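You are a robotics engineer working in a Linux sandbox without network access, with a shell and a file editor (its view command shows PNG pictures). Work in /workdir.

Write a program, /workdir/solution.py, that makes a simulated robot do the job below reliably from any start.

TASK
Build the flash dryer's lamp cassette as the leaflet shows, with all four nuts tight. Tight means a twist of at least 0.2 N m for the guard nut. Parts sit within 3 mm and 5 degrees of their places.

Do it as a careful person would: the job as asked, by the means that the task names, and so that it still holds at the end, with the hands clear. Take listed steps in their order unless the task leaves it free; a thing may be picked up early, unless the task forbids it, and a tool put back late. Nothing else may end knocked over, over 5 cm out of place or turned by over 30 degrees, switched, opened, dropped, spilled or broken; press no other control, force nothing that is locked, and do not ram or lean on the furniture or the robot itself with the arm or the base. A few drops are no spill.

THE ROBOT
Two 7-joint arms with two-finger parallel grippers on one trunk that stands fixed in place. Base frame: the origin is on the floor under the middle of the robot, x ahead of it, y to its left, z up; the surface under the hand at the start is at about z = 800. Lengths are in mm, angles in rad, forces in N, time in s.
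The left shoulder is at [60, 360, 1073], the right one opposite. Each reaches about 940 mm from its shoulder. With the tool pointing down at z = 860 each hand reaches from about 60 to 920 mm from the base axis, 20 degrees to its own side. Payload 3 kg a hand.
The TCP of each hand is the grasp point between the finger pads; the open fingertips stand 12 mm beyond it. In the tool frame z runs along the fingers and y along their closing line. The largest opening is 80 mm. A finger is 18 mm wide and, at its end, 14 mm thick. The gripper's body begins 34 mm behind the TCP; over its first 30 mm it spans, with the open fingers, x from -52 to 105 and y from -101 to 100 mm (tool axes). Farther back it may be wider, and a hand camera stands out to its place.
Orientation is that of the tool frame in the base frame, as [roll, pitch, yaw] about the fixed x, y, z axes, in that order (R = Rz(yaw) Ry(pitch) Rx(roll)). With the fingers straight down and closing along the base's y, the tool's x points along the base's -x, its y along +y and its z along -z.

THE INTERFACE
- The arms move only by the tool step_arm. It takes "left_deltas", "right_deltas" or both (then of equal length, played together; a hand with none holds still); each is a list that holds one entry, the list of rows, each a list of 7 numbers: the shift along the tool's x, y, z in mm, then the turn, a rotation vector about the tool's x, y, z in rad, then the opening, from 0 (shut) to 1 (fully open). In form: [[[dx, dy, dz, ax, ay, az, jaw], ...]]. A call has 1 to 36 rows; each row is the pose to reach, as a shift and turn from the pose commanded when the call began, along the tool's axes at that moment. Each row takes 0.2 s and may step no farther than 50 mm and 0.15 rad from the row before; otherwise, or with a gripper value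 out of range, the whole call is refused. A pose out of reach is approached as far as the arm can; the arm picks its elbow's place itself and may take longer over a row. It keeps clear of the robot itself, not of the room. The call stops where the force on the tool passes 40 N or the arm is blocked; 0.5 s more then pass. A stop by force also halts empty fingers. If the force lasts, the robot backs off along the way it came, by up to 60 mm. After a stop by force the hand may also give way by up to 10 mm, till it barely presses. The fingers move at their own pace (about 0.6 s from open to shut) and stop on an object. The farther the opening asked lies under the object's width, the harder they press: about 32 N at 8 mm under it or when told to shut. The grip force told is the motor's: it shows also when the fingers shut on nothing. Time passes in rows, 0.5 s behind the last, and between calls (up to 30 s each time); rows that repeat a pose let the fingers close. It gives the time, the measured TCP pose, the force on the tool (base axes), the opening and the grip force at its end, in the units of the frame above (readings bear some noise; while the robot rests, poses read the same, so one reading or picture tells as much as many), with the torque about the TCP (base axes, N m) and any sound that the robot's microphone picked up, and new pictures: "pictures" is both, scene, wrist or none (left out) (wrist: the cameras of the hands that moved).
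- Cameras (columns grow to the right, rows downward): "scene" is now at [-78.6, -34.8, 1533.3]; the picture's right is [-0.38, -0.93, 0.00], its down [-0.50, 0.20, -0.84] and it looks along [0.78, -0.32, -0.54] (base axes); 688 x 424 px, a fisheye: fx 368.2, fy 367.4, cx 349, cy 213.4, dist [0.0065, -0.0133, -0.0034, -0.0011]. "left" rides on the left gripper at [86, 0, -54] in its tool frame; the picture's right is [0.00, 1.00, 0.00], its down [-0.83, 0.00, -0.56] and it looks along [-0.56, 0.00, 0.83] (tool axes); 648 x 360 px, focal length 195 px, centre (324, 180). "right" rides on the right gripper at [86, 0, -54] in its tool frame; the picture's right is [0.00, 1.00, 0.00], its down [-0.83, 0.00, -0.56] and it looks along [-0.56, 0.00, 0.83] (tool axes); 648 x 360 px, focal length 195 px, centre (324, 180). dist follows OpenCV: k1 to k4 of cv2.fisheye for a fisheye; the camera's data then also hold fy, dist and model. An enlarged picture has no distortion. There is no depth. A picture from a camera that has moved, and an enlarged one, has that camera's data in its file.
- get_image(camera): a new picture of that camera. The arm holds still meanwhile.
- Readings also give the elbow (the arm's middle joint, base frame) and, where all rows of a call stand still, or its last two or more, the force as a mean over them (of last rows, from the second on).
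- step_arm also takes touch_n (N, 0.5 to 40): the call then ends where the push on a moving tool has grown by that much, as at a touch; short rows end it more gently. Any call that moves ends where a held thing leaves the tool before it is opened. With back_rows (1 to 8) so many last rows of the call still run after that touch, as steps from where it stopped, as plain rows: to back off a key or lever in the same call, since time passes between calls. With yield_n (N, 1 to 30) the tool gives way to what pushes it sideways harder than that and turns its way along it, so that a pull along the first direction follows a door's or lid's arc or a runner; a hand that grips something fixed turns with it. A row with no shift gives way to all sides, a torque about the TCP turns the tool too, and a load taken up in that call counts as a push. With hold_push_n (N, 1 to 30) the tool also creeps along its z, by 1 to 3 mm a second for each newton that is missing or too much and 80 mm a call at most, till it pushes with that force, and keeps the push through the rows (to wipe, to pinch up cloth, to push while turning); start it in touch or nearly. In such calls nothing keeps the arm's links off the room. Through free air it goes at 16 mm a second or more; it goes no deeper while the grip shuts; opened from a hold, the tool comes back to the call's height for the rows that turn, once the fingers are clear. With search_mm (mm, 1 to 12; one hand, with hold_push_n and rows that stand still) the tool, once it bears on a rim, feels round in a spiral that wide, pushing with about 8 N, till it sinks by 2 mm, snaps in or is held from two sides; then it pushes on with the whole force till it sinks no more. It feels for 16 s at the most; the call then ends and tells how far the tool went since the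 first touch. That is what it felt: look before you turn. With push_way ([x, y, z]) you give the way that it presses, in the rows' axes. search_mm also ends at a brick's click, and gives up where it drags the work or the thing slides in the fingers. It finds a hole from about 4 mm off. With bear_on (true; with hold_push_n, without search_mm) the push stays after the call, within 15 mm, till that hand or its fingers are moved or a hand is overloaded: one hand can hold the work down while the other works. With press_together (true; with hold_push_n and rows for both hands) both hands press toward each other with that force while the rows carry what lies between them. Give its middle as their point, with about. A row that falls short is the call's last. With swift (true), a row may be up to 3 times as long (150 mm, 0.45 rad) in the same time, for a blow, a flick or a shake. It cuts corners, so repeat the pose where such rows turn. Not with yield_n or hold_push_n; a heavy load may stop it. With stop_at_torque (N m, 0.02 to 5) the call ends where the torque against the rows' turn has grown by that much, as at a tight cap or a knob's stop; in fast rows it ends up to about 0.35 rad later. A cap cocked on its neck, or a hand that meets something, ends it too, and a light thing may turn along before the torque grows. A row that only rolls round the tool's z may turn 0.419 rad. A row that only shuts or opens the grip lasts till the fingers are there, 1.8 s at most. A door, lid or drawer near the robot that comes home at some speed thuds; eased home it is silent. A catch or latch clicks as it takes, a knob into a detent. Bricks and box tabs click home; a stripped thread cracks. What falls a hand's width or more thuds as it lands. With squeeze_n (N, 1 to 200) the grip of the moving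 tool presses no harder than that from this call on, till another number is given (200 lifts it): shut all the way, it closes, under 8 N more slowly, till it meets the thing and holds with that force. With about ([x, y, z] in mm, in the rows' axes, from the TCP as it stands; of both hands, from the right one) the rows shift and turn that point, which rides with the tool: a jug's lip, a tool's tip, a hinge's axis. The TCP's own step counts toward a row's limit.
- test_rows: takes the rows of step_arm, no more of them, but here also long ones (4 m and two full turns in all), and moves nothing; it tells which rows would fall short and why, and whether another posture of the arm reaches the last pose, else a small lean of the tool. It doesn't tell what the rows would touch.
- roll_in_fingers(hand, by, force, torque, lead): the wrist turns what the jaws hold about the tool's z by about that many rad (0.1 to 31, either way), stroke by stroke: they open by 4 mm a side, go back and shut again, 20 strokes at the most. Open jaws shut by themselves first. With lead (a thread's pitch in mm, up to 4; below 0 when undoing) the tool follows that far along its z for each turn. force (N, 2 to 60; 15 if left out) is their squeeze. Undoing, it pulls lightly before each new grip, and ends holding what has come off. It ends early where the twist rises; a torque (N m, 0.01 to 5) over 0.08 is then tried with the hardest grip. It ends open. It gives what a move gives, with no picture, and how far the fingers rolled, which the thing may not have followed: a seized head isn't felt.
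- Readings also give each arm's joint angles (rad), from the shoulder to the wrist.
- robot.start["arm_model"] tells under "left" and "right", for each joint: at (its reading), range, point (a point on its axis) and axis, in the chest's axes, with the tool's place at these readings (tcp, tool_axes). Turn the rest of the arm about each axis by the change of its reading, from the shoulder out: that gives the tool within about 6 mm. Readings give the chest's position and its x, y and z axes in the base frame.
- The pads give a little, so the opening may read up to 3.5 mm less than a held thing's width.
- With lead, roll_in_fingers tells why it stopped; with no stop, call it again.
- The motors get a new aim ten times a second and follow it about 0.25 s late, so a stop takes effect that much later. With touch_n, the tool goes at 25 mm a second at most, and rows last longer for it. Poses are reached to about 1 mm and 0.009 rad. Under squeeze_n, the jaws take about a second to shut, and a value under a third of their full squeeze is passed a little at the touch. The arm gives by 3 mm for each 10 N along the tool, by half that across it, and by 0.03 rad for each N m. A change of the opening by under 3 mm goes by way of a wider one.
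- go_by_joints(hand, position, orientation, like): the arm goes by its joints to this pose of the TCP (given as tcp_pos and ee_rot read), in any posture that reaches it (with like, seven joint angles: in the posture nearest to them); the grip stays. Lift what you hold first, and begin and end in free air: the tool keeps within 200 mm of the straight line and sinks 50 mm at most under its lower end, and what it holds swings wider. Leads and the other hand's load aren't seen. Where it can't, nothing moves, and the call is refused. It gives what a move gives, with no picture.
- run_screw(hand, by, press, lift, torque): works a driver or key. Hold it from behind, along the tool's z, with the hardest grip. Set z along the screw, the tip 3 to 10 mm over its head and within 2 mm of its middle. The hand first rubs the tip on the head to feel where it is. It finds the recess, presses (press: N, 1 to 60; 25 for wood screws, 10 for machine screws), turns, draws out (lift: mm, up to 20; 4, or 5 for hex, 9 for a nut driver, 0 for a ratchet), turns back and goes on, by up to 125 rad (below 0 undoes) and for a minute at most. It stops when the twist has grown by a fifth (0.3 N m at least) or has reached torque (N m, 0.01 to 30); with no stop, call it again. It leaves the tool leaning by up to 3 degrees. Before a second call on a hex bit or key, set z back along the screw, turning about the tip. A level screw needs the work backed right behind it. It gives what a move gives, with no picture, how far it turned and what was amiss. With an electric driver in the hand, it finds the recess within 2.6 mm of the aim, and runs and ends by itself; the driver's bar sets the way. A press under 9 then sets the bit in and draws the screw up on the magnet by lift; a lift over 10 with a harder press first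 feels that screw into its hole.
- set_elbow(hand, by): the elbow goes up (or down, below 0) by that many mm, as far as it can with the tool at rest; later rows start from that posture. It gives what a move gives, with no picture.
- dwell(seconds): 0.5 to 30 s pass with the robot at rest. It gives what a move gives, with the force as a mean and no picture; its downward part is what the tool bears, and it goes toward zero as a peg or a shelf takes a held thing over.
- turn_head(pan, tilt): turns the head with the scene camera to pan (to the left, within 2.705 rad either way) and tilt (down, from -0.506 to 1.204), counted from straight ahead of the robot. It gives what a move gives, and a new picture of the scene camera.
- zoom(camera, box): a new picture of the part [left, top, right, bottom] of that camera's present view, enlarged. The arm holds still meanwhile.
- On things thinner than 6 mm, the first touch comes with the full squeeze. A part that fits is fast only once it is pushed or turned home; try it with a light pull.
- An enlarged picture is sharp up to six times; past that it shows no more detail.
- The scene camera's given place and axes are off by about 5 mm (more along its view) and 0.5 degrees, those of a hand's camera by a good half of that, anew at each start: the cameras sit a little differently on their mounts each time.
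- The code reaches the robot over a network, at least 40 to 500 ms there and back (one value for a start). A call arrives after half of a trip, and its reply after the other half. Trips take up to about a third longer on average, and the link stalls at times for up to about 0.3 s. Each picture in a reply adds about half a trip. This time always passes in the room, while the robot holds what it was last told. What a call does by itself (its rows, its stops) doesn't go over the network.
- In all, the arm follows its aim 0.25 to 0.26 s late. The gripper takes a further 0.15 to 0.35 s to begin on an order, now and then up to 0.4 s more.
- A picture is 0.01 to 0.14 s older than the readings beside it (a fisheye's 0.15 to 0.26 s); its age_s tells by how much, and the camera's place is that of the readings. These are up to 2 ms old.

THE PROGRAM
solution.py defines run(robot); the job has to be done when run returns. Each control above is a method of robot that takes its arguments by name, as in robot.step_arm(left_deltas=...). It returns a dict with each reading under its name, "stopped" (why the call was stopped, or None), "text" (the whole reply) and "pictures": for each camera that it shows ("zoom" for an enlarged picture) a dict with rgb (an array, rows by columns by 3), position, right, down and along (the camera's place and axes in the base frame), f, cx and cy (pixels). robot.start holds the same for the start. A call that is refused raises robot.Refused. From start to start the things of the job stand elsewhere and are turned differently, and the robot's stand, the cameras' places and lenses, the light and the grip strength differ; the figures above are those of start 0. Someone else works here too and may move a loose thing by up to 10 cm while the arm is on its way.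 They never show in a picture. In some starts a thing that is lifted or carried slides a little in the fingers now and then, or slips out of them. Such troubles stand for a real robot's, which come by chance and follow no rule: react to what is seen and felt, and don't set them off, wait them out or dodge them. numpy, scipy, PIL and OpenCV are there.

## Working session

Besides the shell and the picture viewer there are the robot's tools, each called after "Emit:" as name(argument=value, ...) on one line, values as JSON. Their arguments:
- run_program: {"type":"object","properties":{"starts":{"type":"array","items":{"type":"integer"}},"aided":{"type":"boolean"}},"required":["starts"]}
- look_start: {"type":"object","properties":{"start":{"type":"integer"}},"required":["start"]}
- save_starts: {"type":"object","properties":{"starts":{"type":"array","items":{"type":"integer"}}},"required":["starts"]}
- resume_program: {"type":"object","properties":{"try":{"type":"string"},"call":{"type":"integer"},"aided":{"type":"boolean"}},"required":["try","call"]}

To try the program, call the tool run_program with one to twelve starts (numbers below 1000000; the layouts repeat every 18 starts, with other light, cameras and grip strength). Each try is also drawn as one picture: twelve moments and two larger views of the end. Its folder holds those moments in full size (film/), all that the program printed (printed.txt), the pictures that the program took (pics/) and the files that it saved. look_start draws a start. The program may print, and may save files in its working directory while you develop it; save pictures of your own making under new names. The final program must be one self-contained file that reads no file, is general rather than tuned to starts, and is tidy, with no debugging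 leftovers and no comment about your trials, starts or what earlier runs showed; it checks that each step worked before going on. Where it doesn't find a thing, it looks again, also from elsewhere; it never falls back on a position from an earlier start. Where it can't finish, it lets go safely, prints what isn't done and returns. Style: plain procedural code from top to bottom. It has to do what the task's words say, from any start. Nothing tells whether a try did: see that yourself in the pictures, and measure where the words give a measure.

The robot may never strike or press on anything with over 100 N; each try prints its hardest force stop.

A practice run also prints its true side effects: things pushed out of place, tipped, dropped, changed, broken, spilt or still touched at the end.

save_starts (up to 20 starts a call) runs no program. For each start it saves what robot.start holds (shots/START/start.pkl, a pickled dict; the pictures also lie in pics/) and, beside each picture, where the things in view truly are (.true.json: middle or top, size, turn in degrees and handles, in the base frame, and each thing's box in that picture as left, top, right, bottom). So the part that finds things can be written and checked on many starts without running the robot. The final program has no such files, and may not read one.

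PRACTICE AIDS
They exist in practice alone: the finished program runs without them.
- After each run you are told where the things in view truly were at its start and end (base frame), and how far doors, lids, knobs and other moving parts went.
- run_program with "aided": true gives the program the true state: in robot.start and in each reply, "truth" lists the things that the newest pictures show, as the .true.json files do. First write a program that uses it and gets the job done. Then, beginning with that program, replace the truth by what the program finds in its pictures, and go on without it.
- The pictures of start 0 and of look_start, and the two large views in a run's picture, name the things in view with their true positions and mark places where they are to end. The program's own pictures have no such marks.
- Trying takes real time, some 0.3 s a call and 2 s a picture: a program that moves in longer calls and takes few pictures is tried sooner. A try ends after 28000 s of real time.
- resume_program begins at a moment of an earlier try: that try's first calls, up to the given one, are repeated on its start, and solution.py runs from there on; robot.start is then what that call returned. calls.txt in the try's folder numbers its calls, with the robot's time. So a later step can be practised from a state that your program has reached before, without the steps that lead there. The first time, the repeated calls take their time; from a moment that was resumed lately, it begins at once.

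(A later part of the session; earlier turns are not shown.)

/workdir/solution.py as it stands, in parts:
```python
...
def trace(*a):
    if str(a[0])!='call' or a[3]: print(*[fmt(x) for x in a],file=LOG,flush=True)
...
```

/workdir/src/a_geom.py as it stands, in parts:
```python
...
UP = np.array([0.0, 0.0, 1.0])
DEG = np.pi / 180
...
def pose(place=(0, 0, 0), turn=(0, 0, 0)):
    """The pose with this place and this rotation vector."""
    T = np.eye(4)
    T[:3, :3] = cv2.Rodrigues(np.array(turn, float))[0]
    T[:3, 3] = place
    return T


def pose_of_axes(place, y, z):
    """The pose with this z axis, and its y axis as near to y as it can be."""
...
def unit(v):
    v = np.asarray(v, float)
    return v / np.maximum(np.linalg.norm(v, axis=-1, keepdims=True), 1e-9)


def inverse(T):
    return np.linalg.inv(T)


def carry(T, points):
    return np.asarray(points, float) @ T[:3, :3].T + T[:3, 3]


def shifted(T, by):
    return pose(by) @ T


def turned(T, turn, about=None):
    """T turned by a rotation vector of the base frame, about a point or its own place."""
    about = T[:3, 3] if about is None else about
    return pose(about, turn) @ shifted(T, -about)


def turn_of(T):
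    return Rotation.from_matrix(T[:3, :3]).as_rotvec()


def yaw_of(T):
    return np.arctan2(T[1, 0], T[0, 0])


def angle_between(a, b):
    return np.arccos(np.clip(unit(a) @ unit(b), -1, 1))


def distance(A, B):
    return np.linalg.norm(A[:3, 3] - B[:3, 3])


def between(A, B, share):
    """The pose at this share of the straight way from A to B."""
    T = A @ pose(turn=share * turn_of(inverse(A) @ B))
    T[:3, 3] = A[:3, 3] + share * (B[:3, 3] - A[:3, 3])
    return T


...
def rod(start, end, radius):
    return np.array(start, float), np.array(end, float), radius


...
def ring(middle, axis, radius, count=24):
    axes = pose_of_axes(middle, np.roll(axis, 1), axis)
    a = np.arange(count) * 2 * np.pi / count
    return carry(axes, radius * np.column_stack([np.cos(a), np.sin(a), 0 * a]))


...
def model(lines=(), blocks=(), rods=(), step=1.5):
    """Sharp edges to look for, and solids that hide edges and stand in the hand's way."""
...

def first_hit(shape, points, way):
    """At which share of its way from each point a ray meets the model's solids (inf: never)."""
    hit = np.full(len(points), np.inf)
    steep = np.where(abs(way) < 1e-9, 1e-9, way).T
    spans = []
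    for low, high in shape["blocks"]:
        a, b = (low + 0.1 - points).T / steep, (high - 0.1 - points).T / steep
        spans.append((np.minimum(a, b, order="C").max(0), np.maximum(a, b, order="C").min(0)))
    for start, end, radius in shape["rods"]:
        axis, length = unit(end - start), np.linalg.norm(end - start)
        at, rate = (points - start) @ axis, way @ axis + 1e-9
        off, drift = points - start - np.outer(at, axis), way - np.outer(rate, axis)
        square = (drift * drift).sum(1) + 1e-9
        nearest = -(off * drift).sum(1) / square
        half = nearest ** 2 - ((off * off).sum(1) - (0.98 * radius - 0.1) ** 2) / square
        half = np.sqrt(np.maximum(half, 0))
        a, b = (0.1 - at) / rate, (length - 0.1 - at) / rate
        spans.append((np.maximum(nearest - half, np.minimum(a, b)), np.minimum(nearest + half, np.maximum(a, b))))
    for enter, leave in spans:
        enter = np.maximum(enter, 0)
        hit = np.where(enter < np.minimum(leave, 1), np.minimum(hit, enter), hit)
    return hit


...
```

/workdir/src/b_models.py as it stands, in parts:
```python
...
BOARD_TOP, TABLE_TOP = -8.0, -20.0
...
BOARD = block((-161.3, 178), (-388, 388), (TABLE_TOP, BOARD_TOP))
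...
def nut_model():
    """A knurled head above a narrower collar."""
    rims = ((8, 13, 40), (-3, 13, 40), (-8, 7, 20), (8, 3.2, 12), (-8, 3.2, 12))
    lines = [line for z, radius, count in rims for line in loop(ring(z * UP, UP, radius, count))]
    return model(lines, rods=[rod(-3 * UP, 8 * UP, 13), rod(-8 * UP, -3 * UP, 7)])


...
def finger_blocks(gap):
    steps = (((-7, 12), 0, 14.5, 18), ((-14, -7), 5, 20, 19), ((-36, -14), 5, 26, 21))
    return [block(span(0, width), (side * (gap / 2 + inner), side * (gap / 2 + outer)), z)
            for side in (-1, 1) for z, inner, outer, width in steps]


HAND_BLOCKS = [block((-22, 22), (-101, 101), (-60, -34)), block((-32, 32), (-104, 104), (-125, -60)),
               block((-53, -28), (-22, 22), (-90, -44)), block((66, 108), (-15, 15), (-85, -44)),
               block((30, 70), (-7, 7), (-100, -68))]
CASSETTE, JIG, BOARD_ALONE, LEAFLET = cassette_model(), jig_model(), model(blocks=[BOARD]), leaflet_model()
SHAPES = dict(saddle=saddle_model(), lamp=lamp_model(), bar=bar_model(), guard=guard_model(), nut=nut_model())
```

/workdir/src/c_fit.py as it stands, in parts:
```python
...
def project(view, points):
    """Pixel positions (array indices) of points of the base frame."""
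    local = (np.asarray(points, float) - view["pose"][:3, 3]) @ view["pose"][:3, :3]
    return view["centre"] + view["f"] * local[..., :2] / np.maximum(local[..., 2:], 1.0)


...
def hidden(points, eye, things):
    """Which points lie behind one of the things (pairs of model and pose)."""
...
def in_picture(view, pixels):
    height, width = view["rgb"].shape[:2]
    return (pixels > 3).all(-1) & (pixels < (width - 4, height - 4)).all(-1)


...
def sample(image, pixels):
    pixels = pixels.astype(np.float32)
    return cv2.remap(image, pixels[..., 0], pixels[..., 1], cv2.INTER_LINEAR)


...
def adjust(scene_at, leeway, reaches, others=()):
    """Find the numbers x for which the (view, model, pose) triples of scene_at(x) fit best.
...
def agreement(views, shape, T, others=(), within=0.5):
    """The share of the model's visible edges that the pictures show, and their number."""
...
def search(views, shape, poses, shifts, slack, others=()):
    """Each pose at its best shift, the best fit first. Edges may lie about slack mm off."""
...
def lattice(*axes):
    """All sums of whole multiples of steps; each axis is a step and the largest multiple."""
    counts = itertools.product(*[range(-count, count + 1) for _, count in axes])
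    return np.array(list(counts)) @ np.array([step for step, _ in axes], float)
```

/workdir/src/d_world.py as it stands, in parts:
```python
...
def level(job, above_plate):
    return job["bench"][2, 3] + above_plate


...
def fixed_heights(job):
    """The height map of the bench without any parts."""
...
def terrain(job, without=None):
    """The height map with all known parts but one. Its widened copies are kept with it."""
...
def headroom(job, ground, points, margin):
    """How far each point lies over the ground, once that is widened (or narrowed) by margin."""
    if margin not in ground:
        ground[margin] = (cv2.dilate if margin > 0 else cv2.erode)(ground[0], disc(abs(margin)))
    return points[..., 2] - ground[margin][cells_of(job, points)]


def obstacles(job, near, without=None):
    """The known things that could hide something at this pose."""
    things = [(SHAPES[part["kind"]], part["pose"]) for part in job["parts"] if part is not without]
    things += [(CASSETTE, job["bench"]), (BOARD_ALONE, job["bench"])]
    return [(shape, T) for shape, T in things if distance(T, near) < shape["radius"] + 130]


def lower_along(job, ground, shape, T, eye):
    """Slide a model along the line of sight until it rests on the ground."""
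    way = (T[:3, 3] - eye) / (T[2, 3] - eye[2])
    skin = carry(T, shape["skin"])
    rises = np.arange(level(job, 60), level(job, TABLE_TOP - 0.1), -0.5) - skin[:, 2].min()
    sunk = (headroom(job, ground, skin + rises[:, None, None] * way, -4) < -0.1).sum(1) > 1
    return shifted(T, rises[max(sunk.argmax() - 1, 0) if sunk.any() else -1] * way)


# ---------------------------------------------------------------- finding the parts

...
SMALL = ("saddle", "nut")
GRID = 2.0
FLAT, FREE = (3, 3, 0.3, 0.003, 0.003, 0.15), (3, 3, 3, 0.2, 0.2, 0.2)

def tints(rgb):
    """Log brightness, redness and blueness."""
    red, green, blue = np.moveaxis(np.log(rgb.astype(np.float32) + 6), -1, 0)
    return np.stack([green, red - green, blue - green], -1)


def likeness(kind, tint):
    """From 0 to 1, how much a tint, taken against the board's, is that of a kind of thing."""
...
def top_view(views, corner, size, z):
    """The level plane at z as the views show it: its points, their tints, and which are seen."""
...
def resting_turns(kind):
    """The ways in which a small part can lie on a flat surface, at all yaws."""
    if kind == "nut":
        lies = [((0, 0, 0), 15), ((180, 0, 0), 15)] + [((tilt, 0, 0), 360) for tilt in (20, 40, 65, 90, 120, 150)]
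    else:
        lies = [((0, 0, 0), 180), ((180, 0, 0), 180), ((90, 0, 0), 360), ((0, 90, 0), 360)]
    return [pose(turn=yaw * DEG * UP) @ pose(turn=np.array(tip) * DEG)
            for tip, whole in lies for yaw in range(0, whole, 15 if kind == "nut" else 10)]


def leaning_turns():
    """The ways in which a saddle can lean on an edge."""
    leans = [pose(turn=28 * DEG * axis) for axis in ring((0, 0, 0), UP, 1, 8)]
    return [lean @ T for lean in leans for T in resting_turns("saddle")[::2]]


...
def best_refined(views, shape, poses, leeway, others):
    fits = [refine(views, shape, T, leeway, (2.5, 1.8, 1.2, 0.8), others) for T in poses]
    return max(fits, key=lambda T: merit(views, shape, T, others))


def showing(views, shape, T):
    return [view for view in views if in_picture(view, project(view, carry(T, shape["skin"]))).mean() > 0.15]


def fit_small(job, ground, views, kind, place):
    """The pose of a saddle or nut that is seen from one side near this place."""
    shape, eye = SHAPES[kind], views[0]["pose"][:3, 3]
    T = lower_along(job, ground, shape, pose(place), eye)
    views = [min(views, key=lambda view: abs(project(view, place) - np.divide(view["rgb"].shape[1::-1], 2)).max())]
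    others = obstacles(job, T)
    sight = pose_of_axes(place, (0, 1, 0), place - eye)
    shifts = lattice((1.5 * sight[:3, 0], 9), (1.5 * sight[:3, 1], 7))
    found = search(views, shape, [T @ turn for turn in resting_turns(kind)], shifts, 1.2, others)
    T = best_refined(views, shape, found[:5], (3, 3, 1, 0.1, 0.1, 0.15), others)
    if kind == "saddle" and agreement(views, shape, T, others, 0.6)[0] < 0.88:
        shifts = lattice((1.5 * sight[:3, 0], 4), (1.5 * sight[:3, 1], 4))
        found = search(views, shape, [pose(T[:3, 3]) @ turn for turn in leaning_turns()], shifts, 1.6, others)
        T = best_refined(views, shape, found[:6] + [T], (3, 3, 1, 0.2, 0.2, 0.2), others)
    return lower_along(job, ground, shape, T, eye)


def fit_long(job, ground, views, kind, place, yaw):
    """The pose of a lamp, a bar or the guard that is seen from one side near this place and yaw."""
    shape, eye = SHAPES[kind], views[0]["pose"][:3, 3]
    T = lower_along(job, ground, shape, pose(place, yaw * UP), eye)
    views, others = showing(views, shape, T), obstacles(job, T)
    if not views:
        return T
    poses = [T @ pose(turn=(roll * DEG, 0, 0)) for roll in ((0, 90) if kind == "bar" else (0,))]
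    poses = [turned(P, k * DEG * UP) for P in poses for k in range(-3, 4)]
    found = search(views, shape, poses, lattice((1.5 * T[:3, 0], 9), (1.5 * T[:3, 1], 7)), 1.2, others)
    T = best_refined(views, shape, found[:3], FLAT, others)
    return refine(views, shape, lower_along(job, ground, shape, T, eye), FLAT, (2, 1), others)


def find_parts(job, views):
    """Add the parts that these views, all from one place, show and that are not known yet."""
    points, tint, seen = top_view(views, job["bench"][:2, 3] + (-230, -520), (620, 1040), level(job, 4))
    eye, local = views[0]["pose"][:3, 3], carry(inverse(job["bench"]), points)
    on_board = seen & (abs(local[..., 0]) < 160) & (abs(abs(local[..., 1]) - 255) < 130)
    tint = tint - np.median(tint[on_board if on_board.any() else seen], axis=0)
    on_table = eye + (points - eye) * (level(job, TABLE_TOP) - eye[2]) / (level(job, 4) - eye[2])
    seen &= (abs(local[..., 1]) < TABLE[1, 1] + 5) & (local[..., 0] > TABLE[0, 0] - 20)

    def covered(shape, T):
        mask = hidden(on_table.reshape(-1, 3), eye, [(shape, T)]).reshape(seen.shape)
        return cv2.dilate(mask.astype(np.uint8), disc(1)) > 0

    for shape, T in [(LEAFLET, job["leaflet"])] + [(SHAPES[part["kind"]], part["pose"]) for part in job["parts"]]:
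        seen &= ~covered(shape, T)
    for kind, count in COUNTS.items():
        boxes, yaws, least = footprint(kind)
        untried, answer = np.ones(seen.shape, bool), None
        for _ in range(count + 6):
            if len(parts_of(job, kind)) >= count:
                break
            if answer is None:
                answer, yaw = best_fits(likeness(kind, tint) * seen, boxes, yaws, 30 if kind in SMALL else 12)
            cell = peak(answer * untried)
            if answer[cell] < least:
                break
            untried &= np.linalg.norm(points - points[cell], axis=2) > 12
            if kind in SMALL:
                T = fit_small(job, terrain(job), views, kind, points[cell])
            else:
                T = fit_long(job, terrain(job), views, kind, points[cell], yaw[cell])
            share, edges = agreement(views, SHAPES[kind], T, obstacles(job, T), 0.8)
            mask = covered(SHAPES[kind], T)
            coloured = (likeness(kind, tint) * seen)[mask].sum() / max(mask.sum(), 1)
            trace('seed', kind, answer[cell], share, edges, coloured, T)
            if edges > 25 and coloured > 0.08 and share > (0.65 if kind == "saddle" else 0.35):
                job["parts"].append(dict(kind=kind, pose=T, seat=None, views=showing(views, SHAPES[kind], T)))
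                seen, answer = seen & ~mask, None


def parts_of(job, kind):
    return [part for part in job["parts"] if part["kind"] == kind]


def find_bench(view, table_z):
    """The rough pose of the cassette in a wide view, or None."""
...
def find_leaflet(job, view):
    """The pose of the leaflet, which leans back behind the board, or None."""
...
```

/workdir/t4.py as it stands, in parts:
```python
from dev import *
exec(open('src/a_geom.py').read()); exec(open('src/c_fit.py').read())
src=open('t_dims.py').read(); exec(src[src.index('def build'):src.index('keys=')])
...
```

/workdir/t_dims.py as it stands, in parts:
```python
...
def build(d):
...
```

```bash
cd /workdir
python3 - <<'E'
import re
s=open('src/b_models.py').read()
s=s.replace("(-8, 7, 20)","(-8, 9.5, 28)").replace("rod(-8 * UP, -3 * UP, 7)","rod(-8 * UP, -3 * UP, 9.5)")
open('src/b_models.py','w').write(s)
s=open('src/a_geom.py').read()
s=s.replace('''def first_hit(''','''def cloud(blocks, step):
    """Points all over the faces of some boxes."""
    faces = []
    for low, high in blocks:
        lines = [np.linspace(a, b, int((b - a) / step) + 2) for a, b in zip(low, high)]
        grid = np.array(list(itertools.product(*lines)))
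        faces.append(grid[((grid == low) | (grid == high)).any(1)])
    return np.vstack(faces)


def first_hit(''')
s=s.replace('''def turned(T''','''def raised(T, by):
    return shifted(T, by * UP)


def turned(T''')
s=s.replace('''def distance(A, B):''','''def wrapped(angle):
    return (angle + np.pi) % (2 * np.pi) - np.pi


def turn_between(A, B):
    return np.linalg.norm(turn_of(inverse(A) @ B))


def distance(A, B):''')
open('src/a_geom.py','w').write(s)

s=open('src/d_world.py').read()
a=s.index("def lower_along");b=s.index("# ---------------------------------------------------------------- finding the parts")
s=s[:a]+'''def rests_along(job, ground, shape, T, eye):
    """The poses on the line of sight at which a model rests on the ground, the lowest first."""
    way = (T[:3, 3] - eye) / (T[2, 3] - eye[2])
    skin = carry(T, shape["skin"])
    rises = np.arange(level(job, TABLE_TOP), level(job, 60), 0.5) - skin[:, 2].min()
    free = (headroom(job, ground, skin + rises[:, None, None] * way, -3) > -0.3).all(1)
    rests = free & ~np.append(False, free[:-1])
    return [shifted(T, rise * way) for rise in rises[rests]] or [T]


'''+s[b:]
a=s.index("def fit_small");b=s.index("def find_parts")
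s=s[:a]+'''def fit_small(job, ground, views, kind, place):
    """The pose of a saddle or nut that is seen from one side near this place."""
    shape, eye = SHAPES[kind], views[0]["pose"][:3, 3]
    T = rests_along(job, ground, shape, pose(place), eye)[0]
    views = [min(views, key=lambda view: abs(project(view, place) - np.divide(view["rgb"].shape[1::-1], 2)).max())]
    others = obstacles(job, T)
    sight = pose_of_axes(place, (0, 1, 0), place - eye)
    shifts = lattice((1.5 * sight[:3, 0], 9), (1.5 * sight[:3, 1], 7))
    found = search(views, shape, [T @ turn for turn in resting_turns(kind)], shifts, 1.2, others)
    T = best_refined(views, shape, found[:5], (3, 3, 1, 0.1, 0.1, 0.15), others)
    if kind == "saddle" and agreement(views, shape, T, others, 0.6)[0] < 0.88:
        shifts = lattice((1.5 * sight[:3, 0], 4), (1.5 * sight[:3, 1], 4))
        found = search(views, shape, [pose(T[:3, 3]) @ turn for turn in leaning_turns()], shifts, 1.6, others)
        T = best_refined(views, shape, found[:6] + [T], (3, 3, 1, 0.2, 0.2, 0.2), others)
    return best_refined(views, shape, rests_along(job, ground, shape, T, eye), FLAT, others)


def fit_long(job, ground, views, kind, place, yaw):
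    """The pose of a lamp, a bar or the guard that is seen from one side near this place and yaw."""
    shape, eye, T = SHAPES[kind], views[0]["pose"][:3, 3], pose(place, yaw * UP)
    views, others = showing(views, shape, T), obstacles(job, T)
    if not views:
        return T
    poses = [P @ pose(turn=(roll * DEG, 0, 0)) for P in rests_along(job, ground, shape, T, eye)
             for roll in ((0, 90) if kind == "bar" else (0,))]
    poses = [turned(P, k * DEG * UP) for P in poses for k in range(-3, 4)]
    found = search(views, shape, poses, lattice((1.5 * T[:3, 0], 9), (1.5 * T[:3, 1], 7)), 1.2, others)
    T = best_refined(views, shape, found[:3], FLAT, others)
    return best_refined(views, shape, rests_along(job, ground, shape, T, eye), FLAT, others)


def board_tint(job, view):
    """The board's tint in a wide view. Other things are told by how their tints differ from it."""
    points, tint, seen = top_view([view], job["bench"][:2, 3] + BOARD[0, :2], np.ptp(BOARD, axis=0), level(job, -8))
    beside = abs(carry(inverse(job["bench"]), points)).max(2) > 130
    return np.median(tint[seen & beside], axis=0)


def colouring(views, kind, T, others):
    """How much the pictures have a part's colour where it would show."""
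    likes = []
    for view in views:
        eye, points = view["pose"][:3, 3], carry(T, CORES[kind])
        pixels = project(view, points)
        shown = in_picture(view, pixels) & ~hidden(points, eye, [*view["fingers"], *others])
        likes += list(likeness(kind, tints(sample(view["rgb"], pixels[None])[0]) - view["board"])[shown])
    return np.mean(likes) if likes else 0.0


def is_there(job, views, part):
    """Whether the pictures show a part, by its edges and its colour, where it is thought to be."""
    kind, others = part["kind"], obstacles(job, part["pose"], part)
    share, edges = agreement(views, SHAPES[kind], part["pose"], others, 0.8)
    coloured = colouring(views, kind, part["pose"], others)
    trace('  there?', kind, part['pose'], share, edges, coloured)
    return edges > 25 and coloured > 0.08 and share > (0.6 if kind == "saddle" else 0.4)


'''+s[b:]
s=s.replace('''    on_board = seen & (abs(local[..., 0]) < 160) & (abs(abs(local[..., 1]) - 255) < 130)
    tint = tint - np.median(tint[on_board if on_board.any() else seen], axis=0)
''','''    tint -= views[0]["board"]
''')
s=s.replace('''    for shape, T in [(LEAFLET, job["leaflet"])] + [(SHAPES[part["kind"]], part["pose"]) for part in job["parts"]]:
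''','''    known = [(SHAPES[part["kind"]], part["pose"]) for part in job["parts"]]
    for shape, T in [(LEAFLET, job["leaflet"]), *views[0]["fingers"], *known]:
''')
a=s.index("            share, edges = agreement(views, SHAPES[kind], T, obstacles");b=s.index("def parts_of")
s=s[:a]+'''            part = dict(kind=kind, pose=T, views=showing(views, SHAPES[kind], T), tight=False, failures=0)
            if is_there(job, views, part):
                job["parts"].append(part)
                seen, answer = seen & ~covered(SHAPES[kind], T), None


'''+s[b:]
s=s.replace('''GRID = 2.0
''','''CORES = dict({kind: cloud([box + [[1], [-1]] for box in shape["blocks"]], 5)
              for kind, shape in SHAPES.items() if shape["blocks"]},
             lamp=0.7 * SHAPES["lamp"]["skin"], nut=0.7 * SHAPES["nut"]["skin"])
GRID = 2.0
''')
s=s.replace("(20, 40, 65, 90, 120, 150)","(20, 38, 57, 90, 120, 150)")
open('src/d_world.py','w').write(s)
E
cat > src/e_arm.py <<'E'


# ---------------------------------------------------------------- the arms

SIDES = dict(left=1, right=-1)
DOWN = pose(turn=(0, np.pi, 0))
WIDEST, SHUT = 80.0, 0.0
WRIST_BACK, WRIST_ASIDE, FULL_STRETCH, MOST_TWIST = 207.0, 88.0, 715.0, 150 * DEG
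FINGER_POINTS, HAND_POINTS = cloud(finger_blocks(0.01), 4.5), cloud(HAND_BLOCKS, 10)
WRIST_POINTS = np.vstack([ring((0, y, 0), (0, 1, 0), 58, 18) for y in range(-120, 121, 12)])
CLEARANCE = 20.0


def tool_pose(place, yaw=0.0, lean=(0, 0, 0)):
    """The tool pointing down with this yaw, then leaning by a level rotation vector."""
    return pose(place, lean) @ pose(turn=yaw * UP) @ DOWN


def shoulder(job, hand):
    return np.add(job["readings"]["chest position"], (60, 360 * SIDES[hand], 0))


def arm_span(job, hand, tools):
    return tools[..., :3, 3] - WRIST_BACK * tools[..., :3, 2] - shoulder(job, hand)


def posture(job, hand, tools):
    """For tool poses: how far the arm is stretched, and the last joint from the middle of its range."""
    x, y, z = np.einsum("...i,...ij->j...", arm_span(job, hand, tools), tools[..., :3, :3])
    return np.hypot(np.hypot(x, y) - WRIST_ASIDE, z), wrapped(np.arctan2(-y, -x) + SIDES[hand] * np.pi / 4)


def strain(job, hand, tools):
    """How awkward tool poses are for an arm; inf for those it cannot take."""
    stretch, twist = posture(job, hand, tools)
    lean = np.arccos(np.clip(-tools[..., 2, 2], -1, 1))
    cost = (lean / 0.5) ** 2 + np.maximum((stretch - FULL_STRETCH) / 20 + 1, 0) ** 2 + (twist / MOST_TWIST) ** 6
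    return np.where((stretch < FULL_STRETCH) & (abs(twist) < MOST_TWIST) & (lean < 51 * DEG), cost, np.inf)


def room_for_hand(job, ground, hand, T, gap, margin=2):
    """The least height of fingers, hand and wrist over the ground."""
    outward = pose_of_axes(T[:3, 3], np.cross(T[:3, 2], arm_span(job, hand, T)), T[:3, 2])
    body = np.vstack([carry(T, HAND_POINTS), carry(outward, WRIST_POINTS - (WRIST_ASIDE, 0, WRIST_BACK))])
    fingers = carry(T, FINGER_POINTS + np.sign(FINGER_POINTS) * (0, gap / 2, 0))
    return min(headroom(job, ground, fingers, margin).min(), headroom(job, ground, body, max(margin, 5)).min() - 2)


def call(job, control, **arguments):
    """Use one of the robot's controls and keep the readings."""
    reply = getattr(job["robot"], control)(**arguments)
    job["readings"].update(reply)
    trace_call(job, control, arguments, reply)
    return reply


def reading(job, hand, name):
    return np.array(job["readings"][hand + "_" + name])


def tool_now(job, hand):
    """The tool's pose, in the terms in which its camera's pose is given."""
    turn = Rotation.from_euler("xyz", reading(job, hand, "ee_rot")).as_rotvec()
    return pose(reading(job, hand, "tcp_pos") + job["offsets"][hand], turn)


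def steps(A, B, stride):
    """The rows of the straight way from A to B."""
    count = int(max(distance(A, B) / stride, turn_between(A, B) / 0.12)) + 1
    return [between(A, B, k / count) for k in range(1, count + 1)]


def step_rows(job, hand, rows, opening=None, **options):
    """Run rows of shifts and turns. Tells whether the tool got through unstopped."""
    if opening is not None:
        job["openings"][hand] = opening
    rows = [[*map(float, row), job["openings"][hand] / WIDEST] for row in rows]
    return not call(job, "step_arm", **{hand + "_deltas": [rows]}, **options)["stopped"]


def follow(job, hand, poses, opening=None, **options):
    """Move the tool through the poses, a row each. Tells whether it got through unstopped."""
    for first in range(0, len(poses), 36):
        rows = inverse(tool_now(job, hand)) @ poses[first:first + 36]
        if not step_rows(job, hand, [[*T[:3, 3], *turn_of(T)] for T in rows], opening, **options):
            return False
    return True


def set_fingers(job, hand, opening, **options):
    step_rows(job, hand, [np.zeros(6)], opening, **options)
    return reading(job, hand, "finger_gap")


def feel_to(job, hand, T, force=6.0):
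    """Move slowly and straight to a pose. Tells whether the tool got there without a touch."""
    return follow(job, hand, steps(tool_now(job, hand), T, 5.0), touch_n=force)


def bearing(job, hand, T):
    """A tool pose as place, yaw and lean. The yaw counts whole turns as the wrist has to."""
    lean = unit(np.cross(-UP, T[:3, 2])) * angle_between(-UP, T[:3, 2])
    x, y, _ = arm_span(job, hand, T)
    rough = np.arctan2(y, x) + posture(job, hand, T)[1] - SIDES[hand] * np.pi / 4
    return np.array([*T[:3, 3], rough + wrapped(yaw_of(pose(turn=-lean) @ T @ DOWN) - rough), *lean])


def through(stops, stride=40.0):
    """The rows that lead through some bearings."""
    tools = []
    for a, b in zip(stops, stops[1:]):
        way = b - a
        count = int(max(np.linalg.norm(way[:3]) / stride, (abs(way[3]) + np.linalg.norm(way[4:])) / 0.125)) + 1
        tools += [tool_pose(at[:3], at[3], at[4:]) for at in np.linspace(a, b, count + 1)[1:]]
    return tools


def safe_height(job, ground, hand, T):
    """How high the tool must be at this place for hand and load to pass over everything."""
    gap = max(job["openings"][hand], reading(job, hand, "finger_gap"))
    room = room_for_hand(job, ground, hand, T, gap, 12)
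    if job["held"]:
        load = carry(T @ inverse(job["held"]["grip"]), SHAPES[job["held"]["kind"]]["skin"])
        room = min(room, headroom(job, ground, load, 12).min())
    return max(T[2, 3] + CLEARANCE - room, level(job, 50))


def travel(job, hand, goal, opening=None):
    """Take the tool over everything on the bench to the goal, or to a safe height above it."""
    if opening is not None:
        job["openings"][hand] = opening
    ground, now = terrain(job), tool_now(job, hand)
    ways = []
    for retreat in (0, 60, 120, 180):
        stops = np.array([bearing(job, hand, T) for T in (now, now, goal, goal)])
        stops[1:3, 0] = np.minimum(stops[1:3, 0], stops[:, 0].max() - retreat)
        stops[:, 2] = np.maximum(stops[:, 2], max(safe_height(job, ground, hand, T) for T in through(stops, 16)))
        stretch = posture(job, hand, np.array(through(stops)))[0].max()
        ways.append((stops[:, 2].mean() + retreat / 3 + 20 * max(stretch - FULL_STRETCH, 0), stops))
    stops = min(ways, key=lambda way: way[0])[1]
    top, over = raised(now, stops[0, 2] - now[2, 3]), raised(goal, stops[3, 2] - goal[2, 3])
    end = raised(goal, max(safe_height(job, ground, hand, goal) - goal[2, 3], 0))
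    trace('  travel', hand, now, '->', end, 'at', stops[:, 2], stops[:, 0])
    arrived = follow(job, hand, steps(now, top, 25) + through(stops) + steps(over, end, 20) + [end])
    return arrived and distance(tool_now(job, hand), end) < 12 and turn_between(tool_now(job, hand), end) < 0.1


def go_by_joints(job, hand, T):
    try:
        call(job, "go_by_joints", hand=hand, position=T[:3, 3].tolist(),
             orientation=Rotation.from_matrix(T[:3, :3]).as_euler("xyz").tolist())
    except job["robot"].Refused:
        follow(job, hand, through([bearing(job, hand, tool_now(job, hand)), bearing(job, hand, T)]))


def parking_pose(hand):
    return tool_pose((380, 640 * SIDES[hand], 1080))


def use_hand(job, hand):
    """Let this hand (or none) work over the bench; the other one waits at its side."""
    if job["hand"] not in (hand, None):
        travel(job, job["hand"], parking_pose(job["hand"]))
    job["hand"] = hand
E
cat > src/f_look.py <<'E'


# ---------------------------------------------------------------- looking

MOUNT = pose_of_axes((86.2, 0, -54), (-0.8273, 0, -0.5617), (-0.5617, 0, 0.8273))
MOUNT_LEEWAY = (4, 4, 4, 0.008, 0.008, 0.008, 0.005, 0.003, 0.003)


def corrected(view, x):
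    """A view with corrections to its camera's place, turn, focal length and centre."""
    return dict(view, pose=view["pose"] @ pose(x[:3], x[3:6]), f=view["f"] * (1 + x[6]),
                centre=view["centre"] + view["f"] * x[7:9])


def zoom(job, camera, middle, height):
    """A view of the part of a camera's picture around this pixel."""
    size = np.array(job["robot"].start["pictures"][camera]["rgb"].shape[1::-1])
    box = np.round(np.multiply(min(height, size[1]), (1 if camera == "scene" else size[0] / size[1], 1)))
    corner = np.clip(np.round(middle - box / 2), 0, size - box)
    picture = call(job, "zoom", camera=camera, box=[int(v) for v in (*corner, *(corner + box))])["pictures"]["zoom"]
    view = dict(rgb=picture["rgb"], pose=pose_of_axes(picture["position"], picture["down"], picture["along"]),
                f=picture["f"], centre=np.array([picture["cx"], picture["cy"]]) - 0.5,
                fingers=[], slopes={}, board=job["board tints"].get(camera))
    if camera in SIDES:
        view["tool"] = view["pose"] @ inverse(MOUNT)
        own = finger_blocks(reading(job, camera, "finger_gap") - 1) + HAND_BLOCKS[:1]
        view["fingers"] = [(model(blocks=own), view["tool"])]
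        job["offsets"][camera] += 0.3 * (view["tool"] - tool_now(job, camera))[:3, 3]
    trace_view(job, camera, view)
    return corrected(view, job["corrections"][camera])


def hand_view(job, hand, points, margin):
    """A view of these points and margin mm around them from a hand's camera."""
    whole = job["robot"].start["pictures"][hand]
    camera = dict(pose=tool_now(job, hand) @ MOUNT, f=whole["f"], centre=np.array([whole["cx"], whole["cy"]]))
    camera = corrected(camera, job["corrections"][hand])
    around = np.vstack([points + margin * way for way in (*np.eye(3), *-np.eye(3))])
    pixels = np.clip(project(camera, around), 0, whole["rgb"].shape[1::-1])
    width, height = np.ptp(pixels, axis=0)
    return zoom(job, hand, (pixels.min(0) + pixels.max(0)) / 2, max(height, width / 1.8, 60))


def scene_view(job, point, height):
    """A view around a point from the scene camera, this many pixels high."""
    whole = job["scene picture"]
    local = carry(inverse(pose_of_axes(whole["position"], whole["down"], whole["along"])), point)
    lens = np.array([[whole["f"], 0, whole["cx"]], [0, whole["fy"], whole["cy"]], [0, 0, 1]])
    middle = cv2.fisheye.distortPoints((local[:2] / local[2])[None, None], lens, np.array(whole["dist"]))
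    return zoom(job, "scene", middle[0, 0], height)


def face(job, point):
    x, y, z = point - job["scene picture"]["position"]
    reply = call(job, "turn_head", pan=float(np.arctan2(y, x)), tilt=float(np.arctan2(-z, np.hypot(x, y))))
    job["scene picture"] = reply["pictures"]["scene"]
    call(job, "dwell", seconds=0.5)


def locate_bench(job):
    """Find cassette and leaflet roughly, with the scene camera."""
    for x, y in ((700, -50), (700, 250), (700, -350), (550, 0)):
        face(job, np.array([x, y, TABLE_HEIGHT]))
        view = scene_view(job, (x, y, TABLE_HEIGHT), 300)
        job["bench"] = find_bench(view)
        if job["bench"] is not None:
            job["board tints"]["scene"] = board_tint(job, view)
            face(job, job["bench"][:3, 3])
            if locate_leaflet(job):
                return
    raise RuntimeError("the cassette and its leaflet are not to be seen")


def locate_leaflet(job):
    leaflet = find_leaflet(job, scene_view(job, carry(job["bench"], (330, 0, 100)), 200))
    if leaflet is not None:
        job["leaflet"] = leaflet
        job["fixed"] = fixed_heights(job)
    return leaflet is not None


def within_reach(job, hand, place, spin, lean):
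    """A tool pose at this place or nearer, spun from the arm's plane and leaning away from the shoulder."""
    outward = unit((place - shoulder(job, hand)) * (1, 1, 0))
    T = tool_pose(place, np.arctan2(outward[1], outward[0]) + spin, lean * np.cross(outward, UP))
    while posture(job, hand, T)[0] > FULL_STRETCH - 20:
        T = shifted(T, -5 * outward)
    return T


def calibrate_hand(job, hand):
    """Look at the cassette from all sides, and fit how the camera sits and where the cassette is."""
    use_hand(job, hand)
    middle = job["bench"][:3, 3]
    outward = unit((middle - shoulder(job, hand)) * (1, 1, 0))
    views = []
    for spin, lean, short in ((85, 0, 10), (0, 25, 90), (-90, 0, 10), (-180, 25, 20)):
        T = within_reach(job, hand, middle - short * outward + 125 * UP, spin * SIDES[hand] * DEG, lean * DEG)
        travel(job, hand, T, WIDEST)
        views.append(hand_view(job, hand, carry(job["bench"], CASSETTE["skin"]), 8))
    rough = search(views, CASSETTE, [job["bench"]], lattice(((3, 0, 0), 8), ((0, 3, 0), 8)), 6)[0]

    def bench_at(x):
        return rough @ pose(x[9:12], x[12] * UP)

    x = adjust(lambda x: [(corrected(view, x), CASSETTE, bench_at(x)) for view in views],
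               (*MOUNT_LEEWAY, 6, 6, 2, 0.02), (8, 7, 6, 5, 4, 3, 2, 1.5, 1, 1))
    views = [corrected(view, x) for view in views]
    trace('calibrated', hand, x[:3], x[3:9] * 1000, bench_at(x), [agreement([v], CASSETTE, bench_at(x)) for v in views])
    if agreement(views, CASSETTE, bench_at(x))[0] < 0.4:
        return False
    job["corrections"][hand], job["bench"] = x[:9], bench_at(x)
    job["board tints"][hand] = np.median([board_tint(job, view) for view in views], axis=0)
    return True


def scene_views(job):
    """Views of the whole bench from the scene camera, which is set right by the cassette in them."""
    use_hand(job, None)
    views = [scene_view(job, carry(job["bench"], (x, y, 0)), 108) for x, y in TILES]
    others = [(SHAPES[part["kind"]], part["pose"]) for part in job["parts"]]
    x = adjust(lambda x: [(corrected(view, x), CASSETTE, job["bench"]) for view in views[:3]],
               (5, 5, 8, 0.01, 0.01, 0.01, 0.005, 0.001, 0.001), (20, 15, 10, 7, 5, 3, 2, 1.5, 1), others)
    return views
E
python3 - <<'E'
import numpy as np,cv2,pickle,sys
sys.path.insert(0,'/workdir')
for f in 'a_geom'.split(): exec(open(f'/workdir/src/{f}.py').read())
np.set_printoptions(precision=0,suppress=True,linewidth=170)
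eye=np.array([-79,-4.5,1517]);C=np.array([675,-30,820.])
T=pose_of_axes(eye,-UP,C-eye)
for x in (-215,-100,0,100,200,290):
    o=[]
    for y in (0,125,250,375,500):
        l=carry(inverse(T),C+(x,y,-20 if x<0 else 5));r=np.hypot(l[0],l[1]);o.append(368*np.arctan2(r,l[2])*l[:2]/max(r,1e-9))
    print(x,*o)
E
```

```text
-215 [ 3. 66.] [-48.  67.] [-98.  67.] [-145.   67.] [-188.   66.]
-100 [ 1. 31.] [-46.  32.] [-92.  33.] [-136.   33.] [-176.   33.]
0 [ 0. -1.] [-45.  -0.] [-89.   1.] [-130.    2.] [-169.    3.]
100 [ -1. -24.] [-43. -23.] [-84. -22.] [-123.  -20.] [-160.  -19.]
200 [ -2. -44.] [-41. -43.] [-79. -41.] [-116.  -40.] [-151.  -38.]
290 [ -3. -59.] [-40. -58.] [-76. -57.] [-111.  -55.] [-144.  -53.]
```

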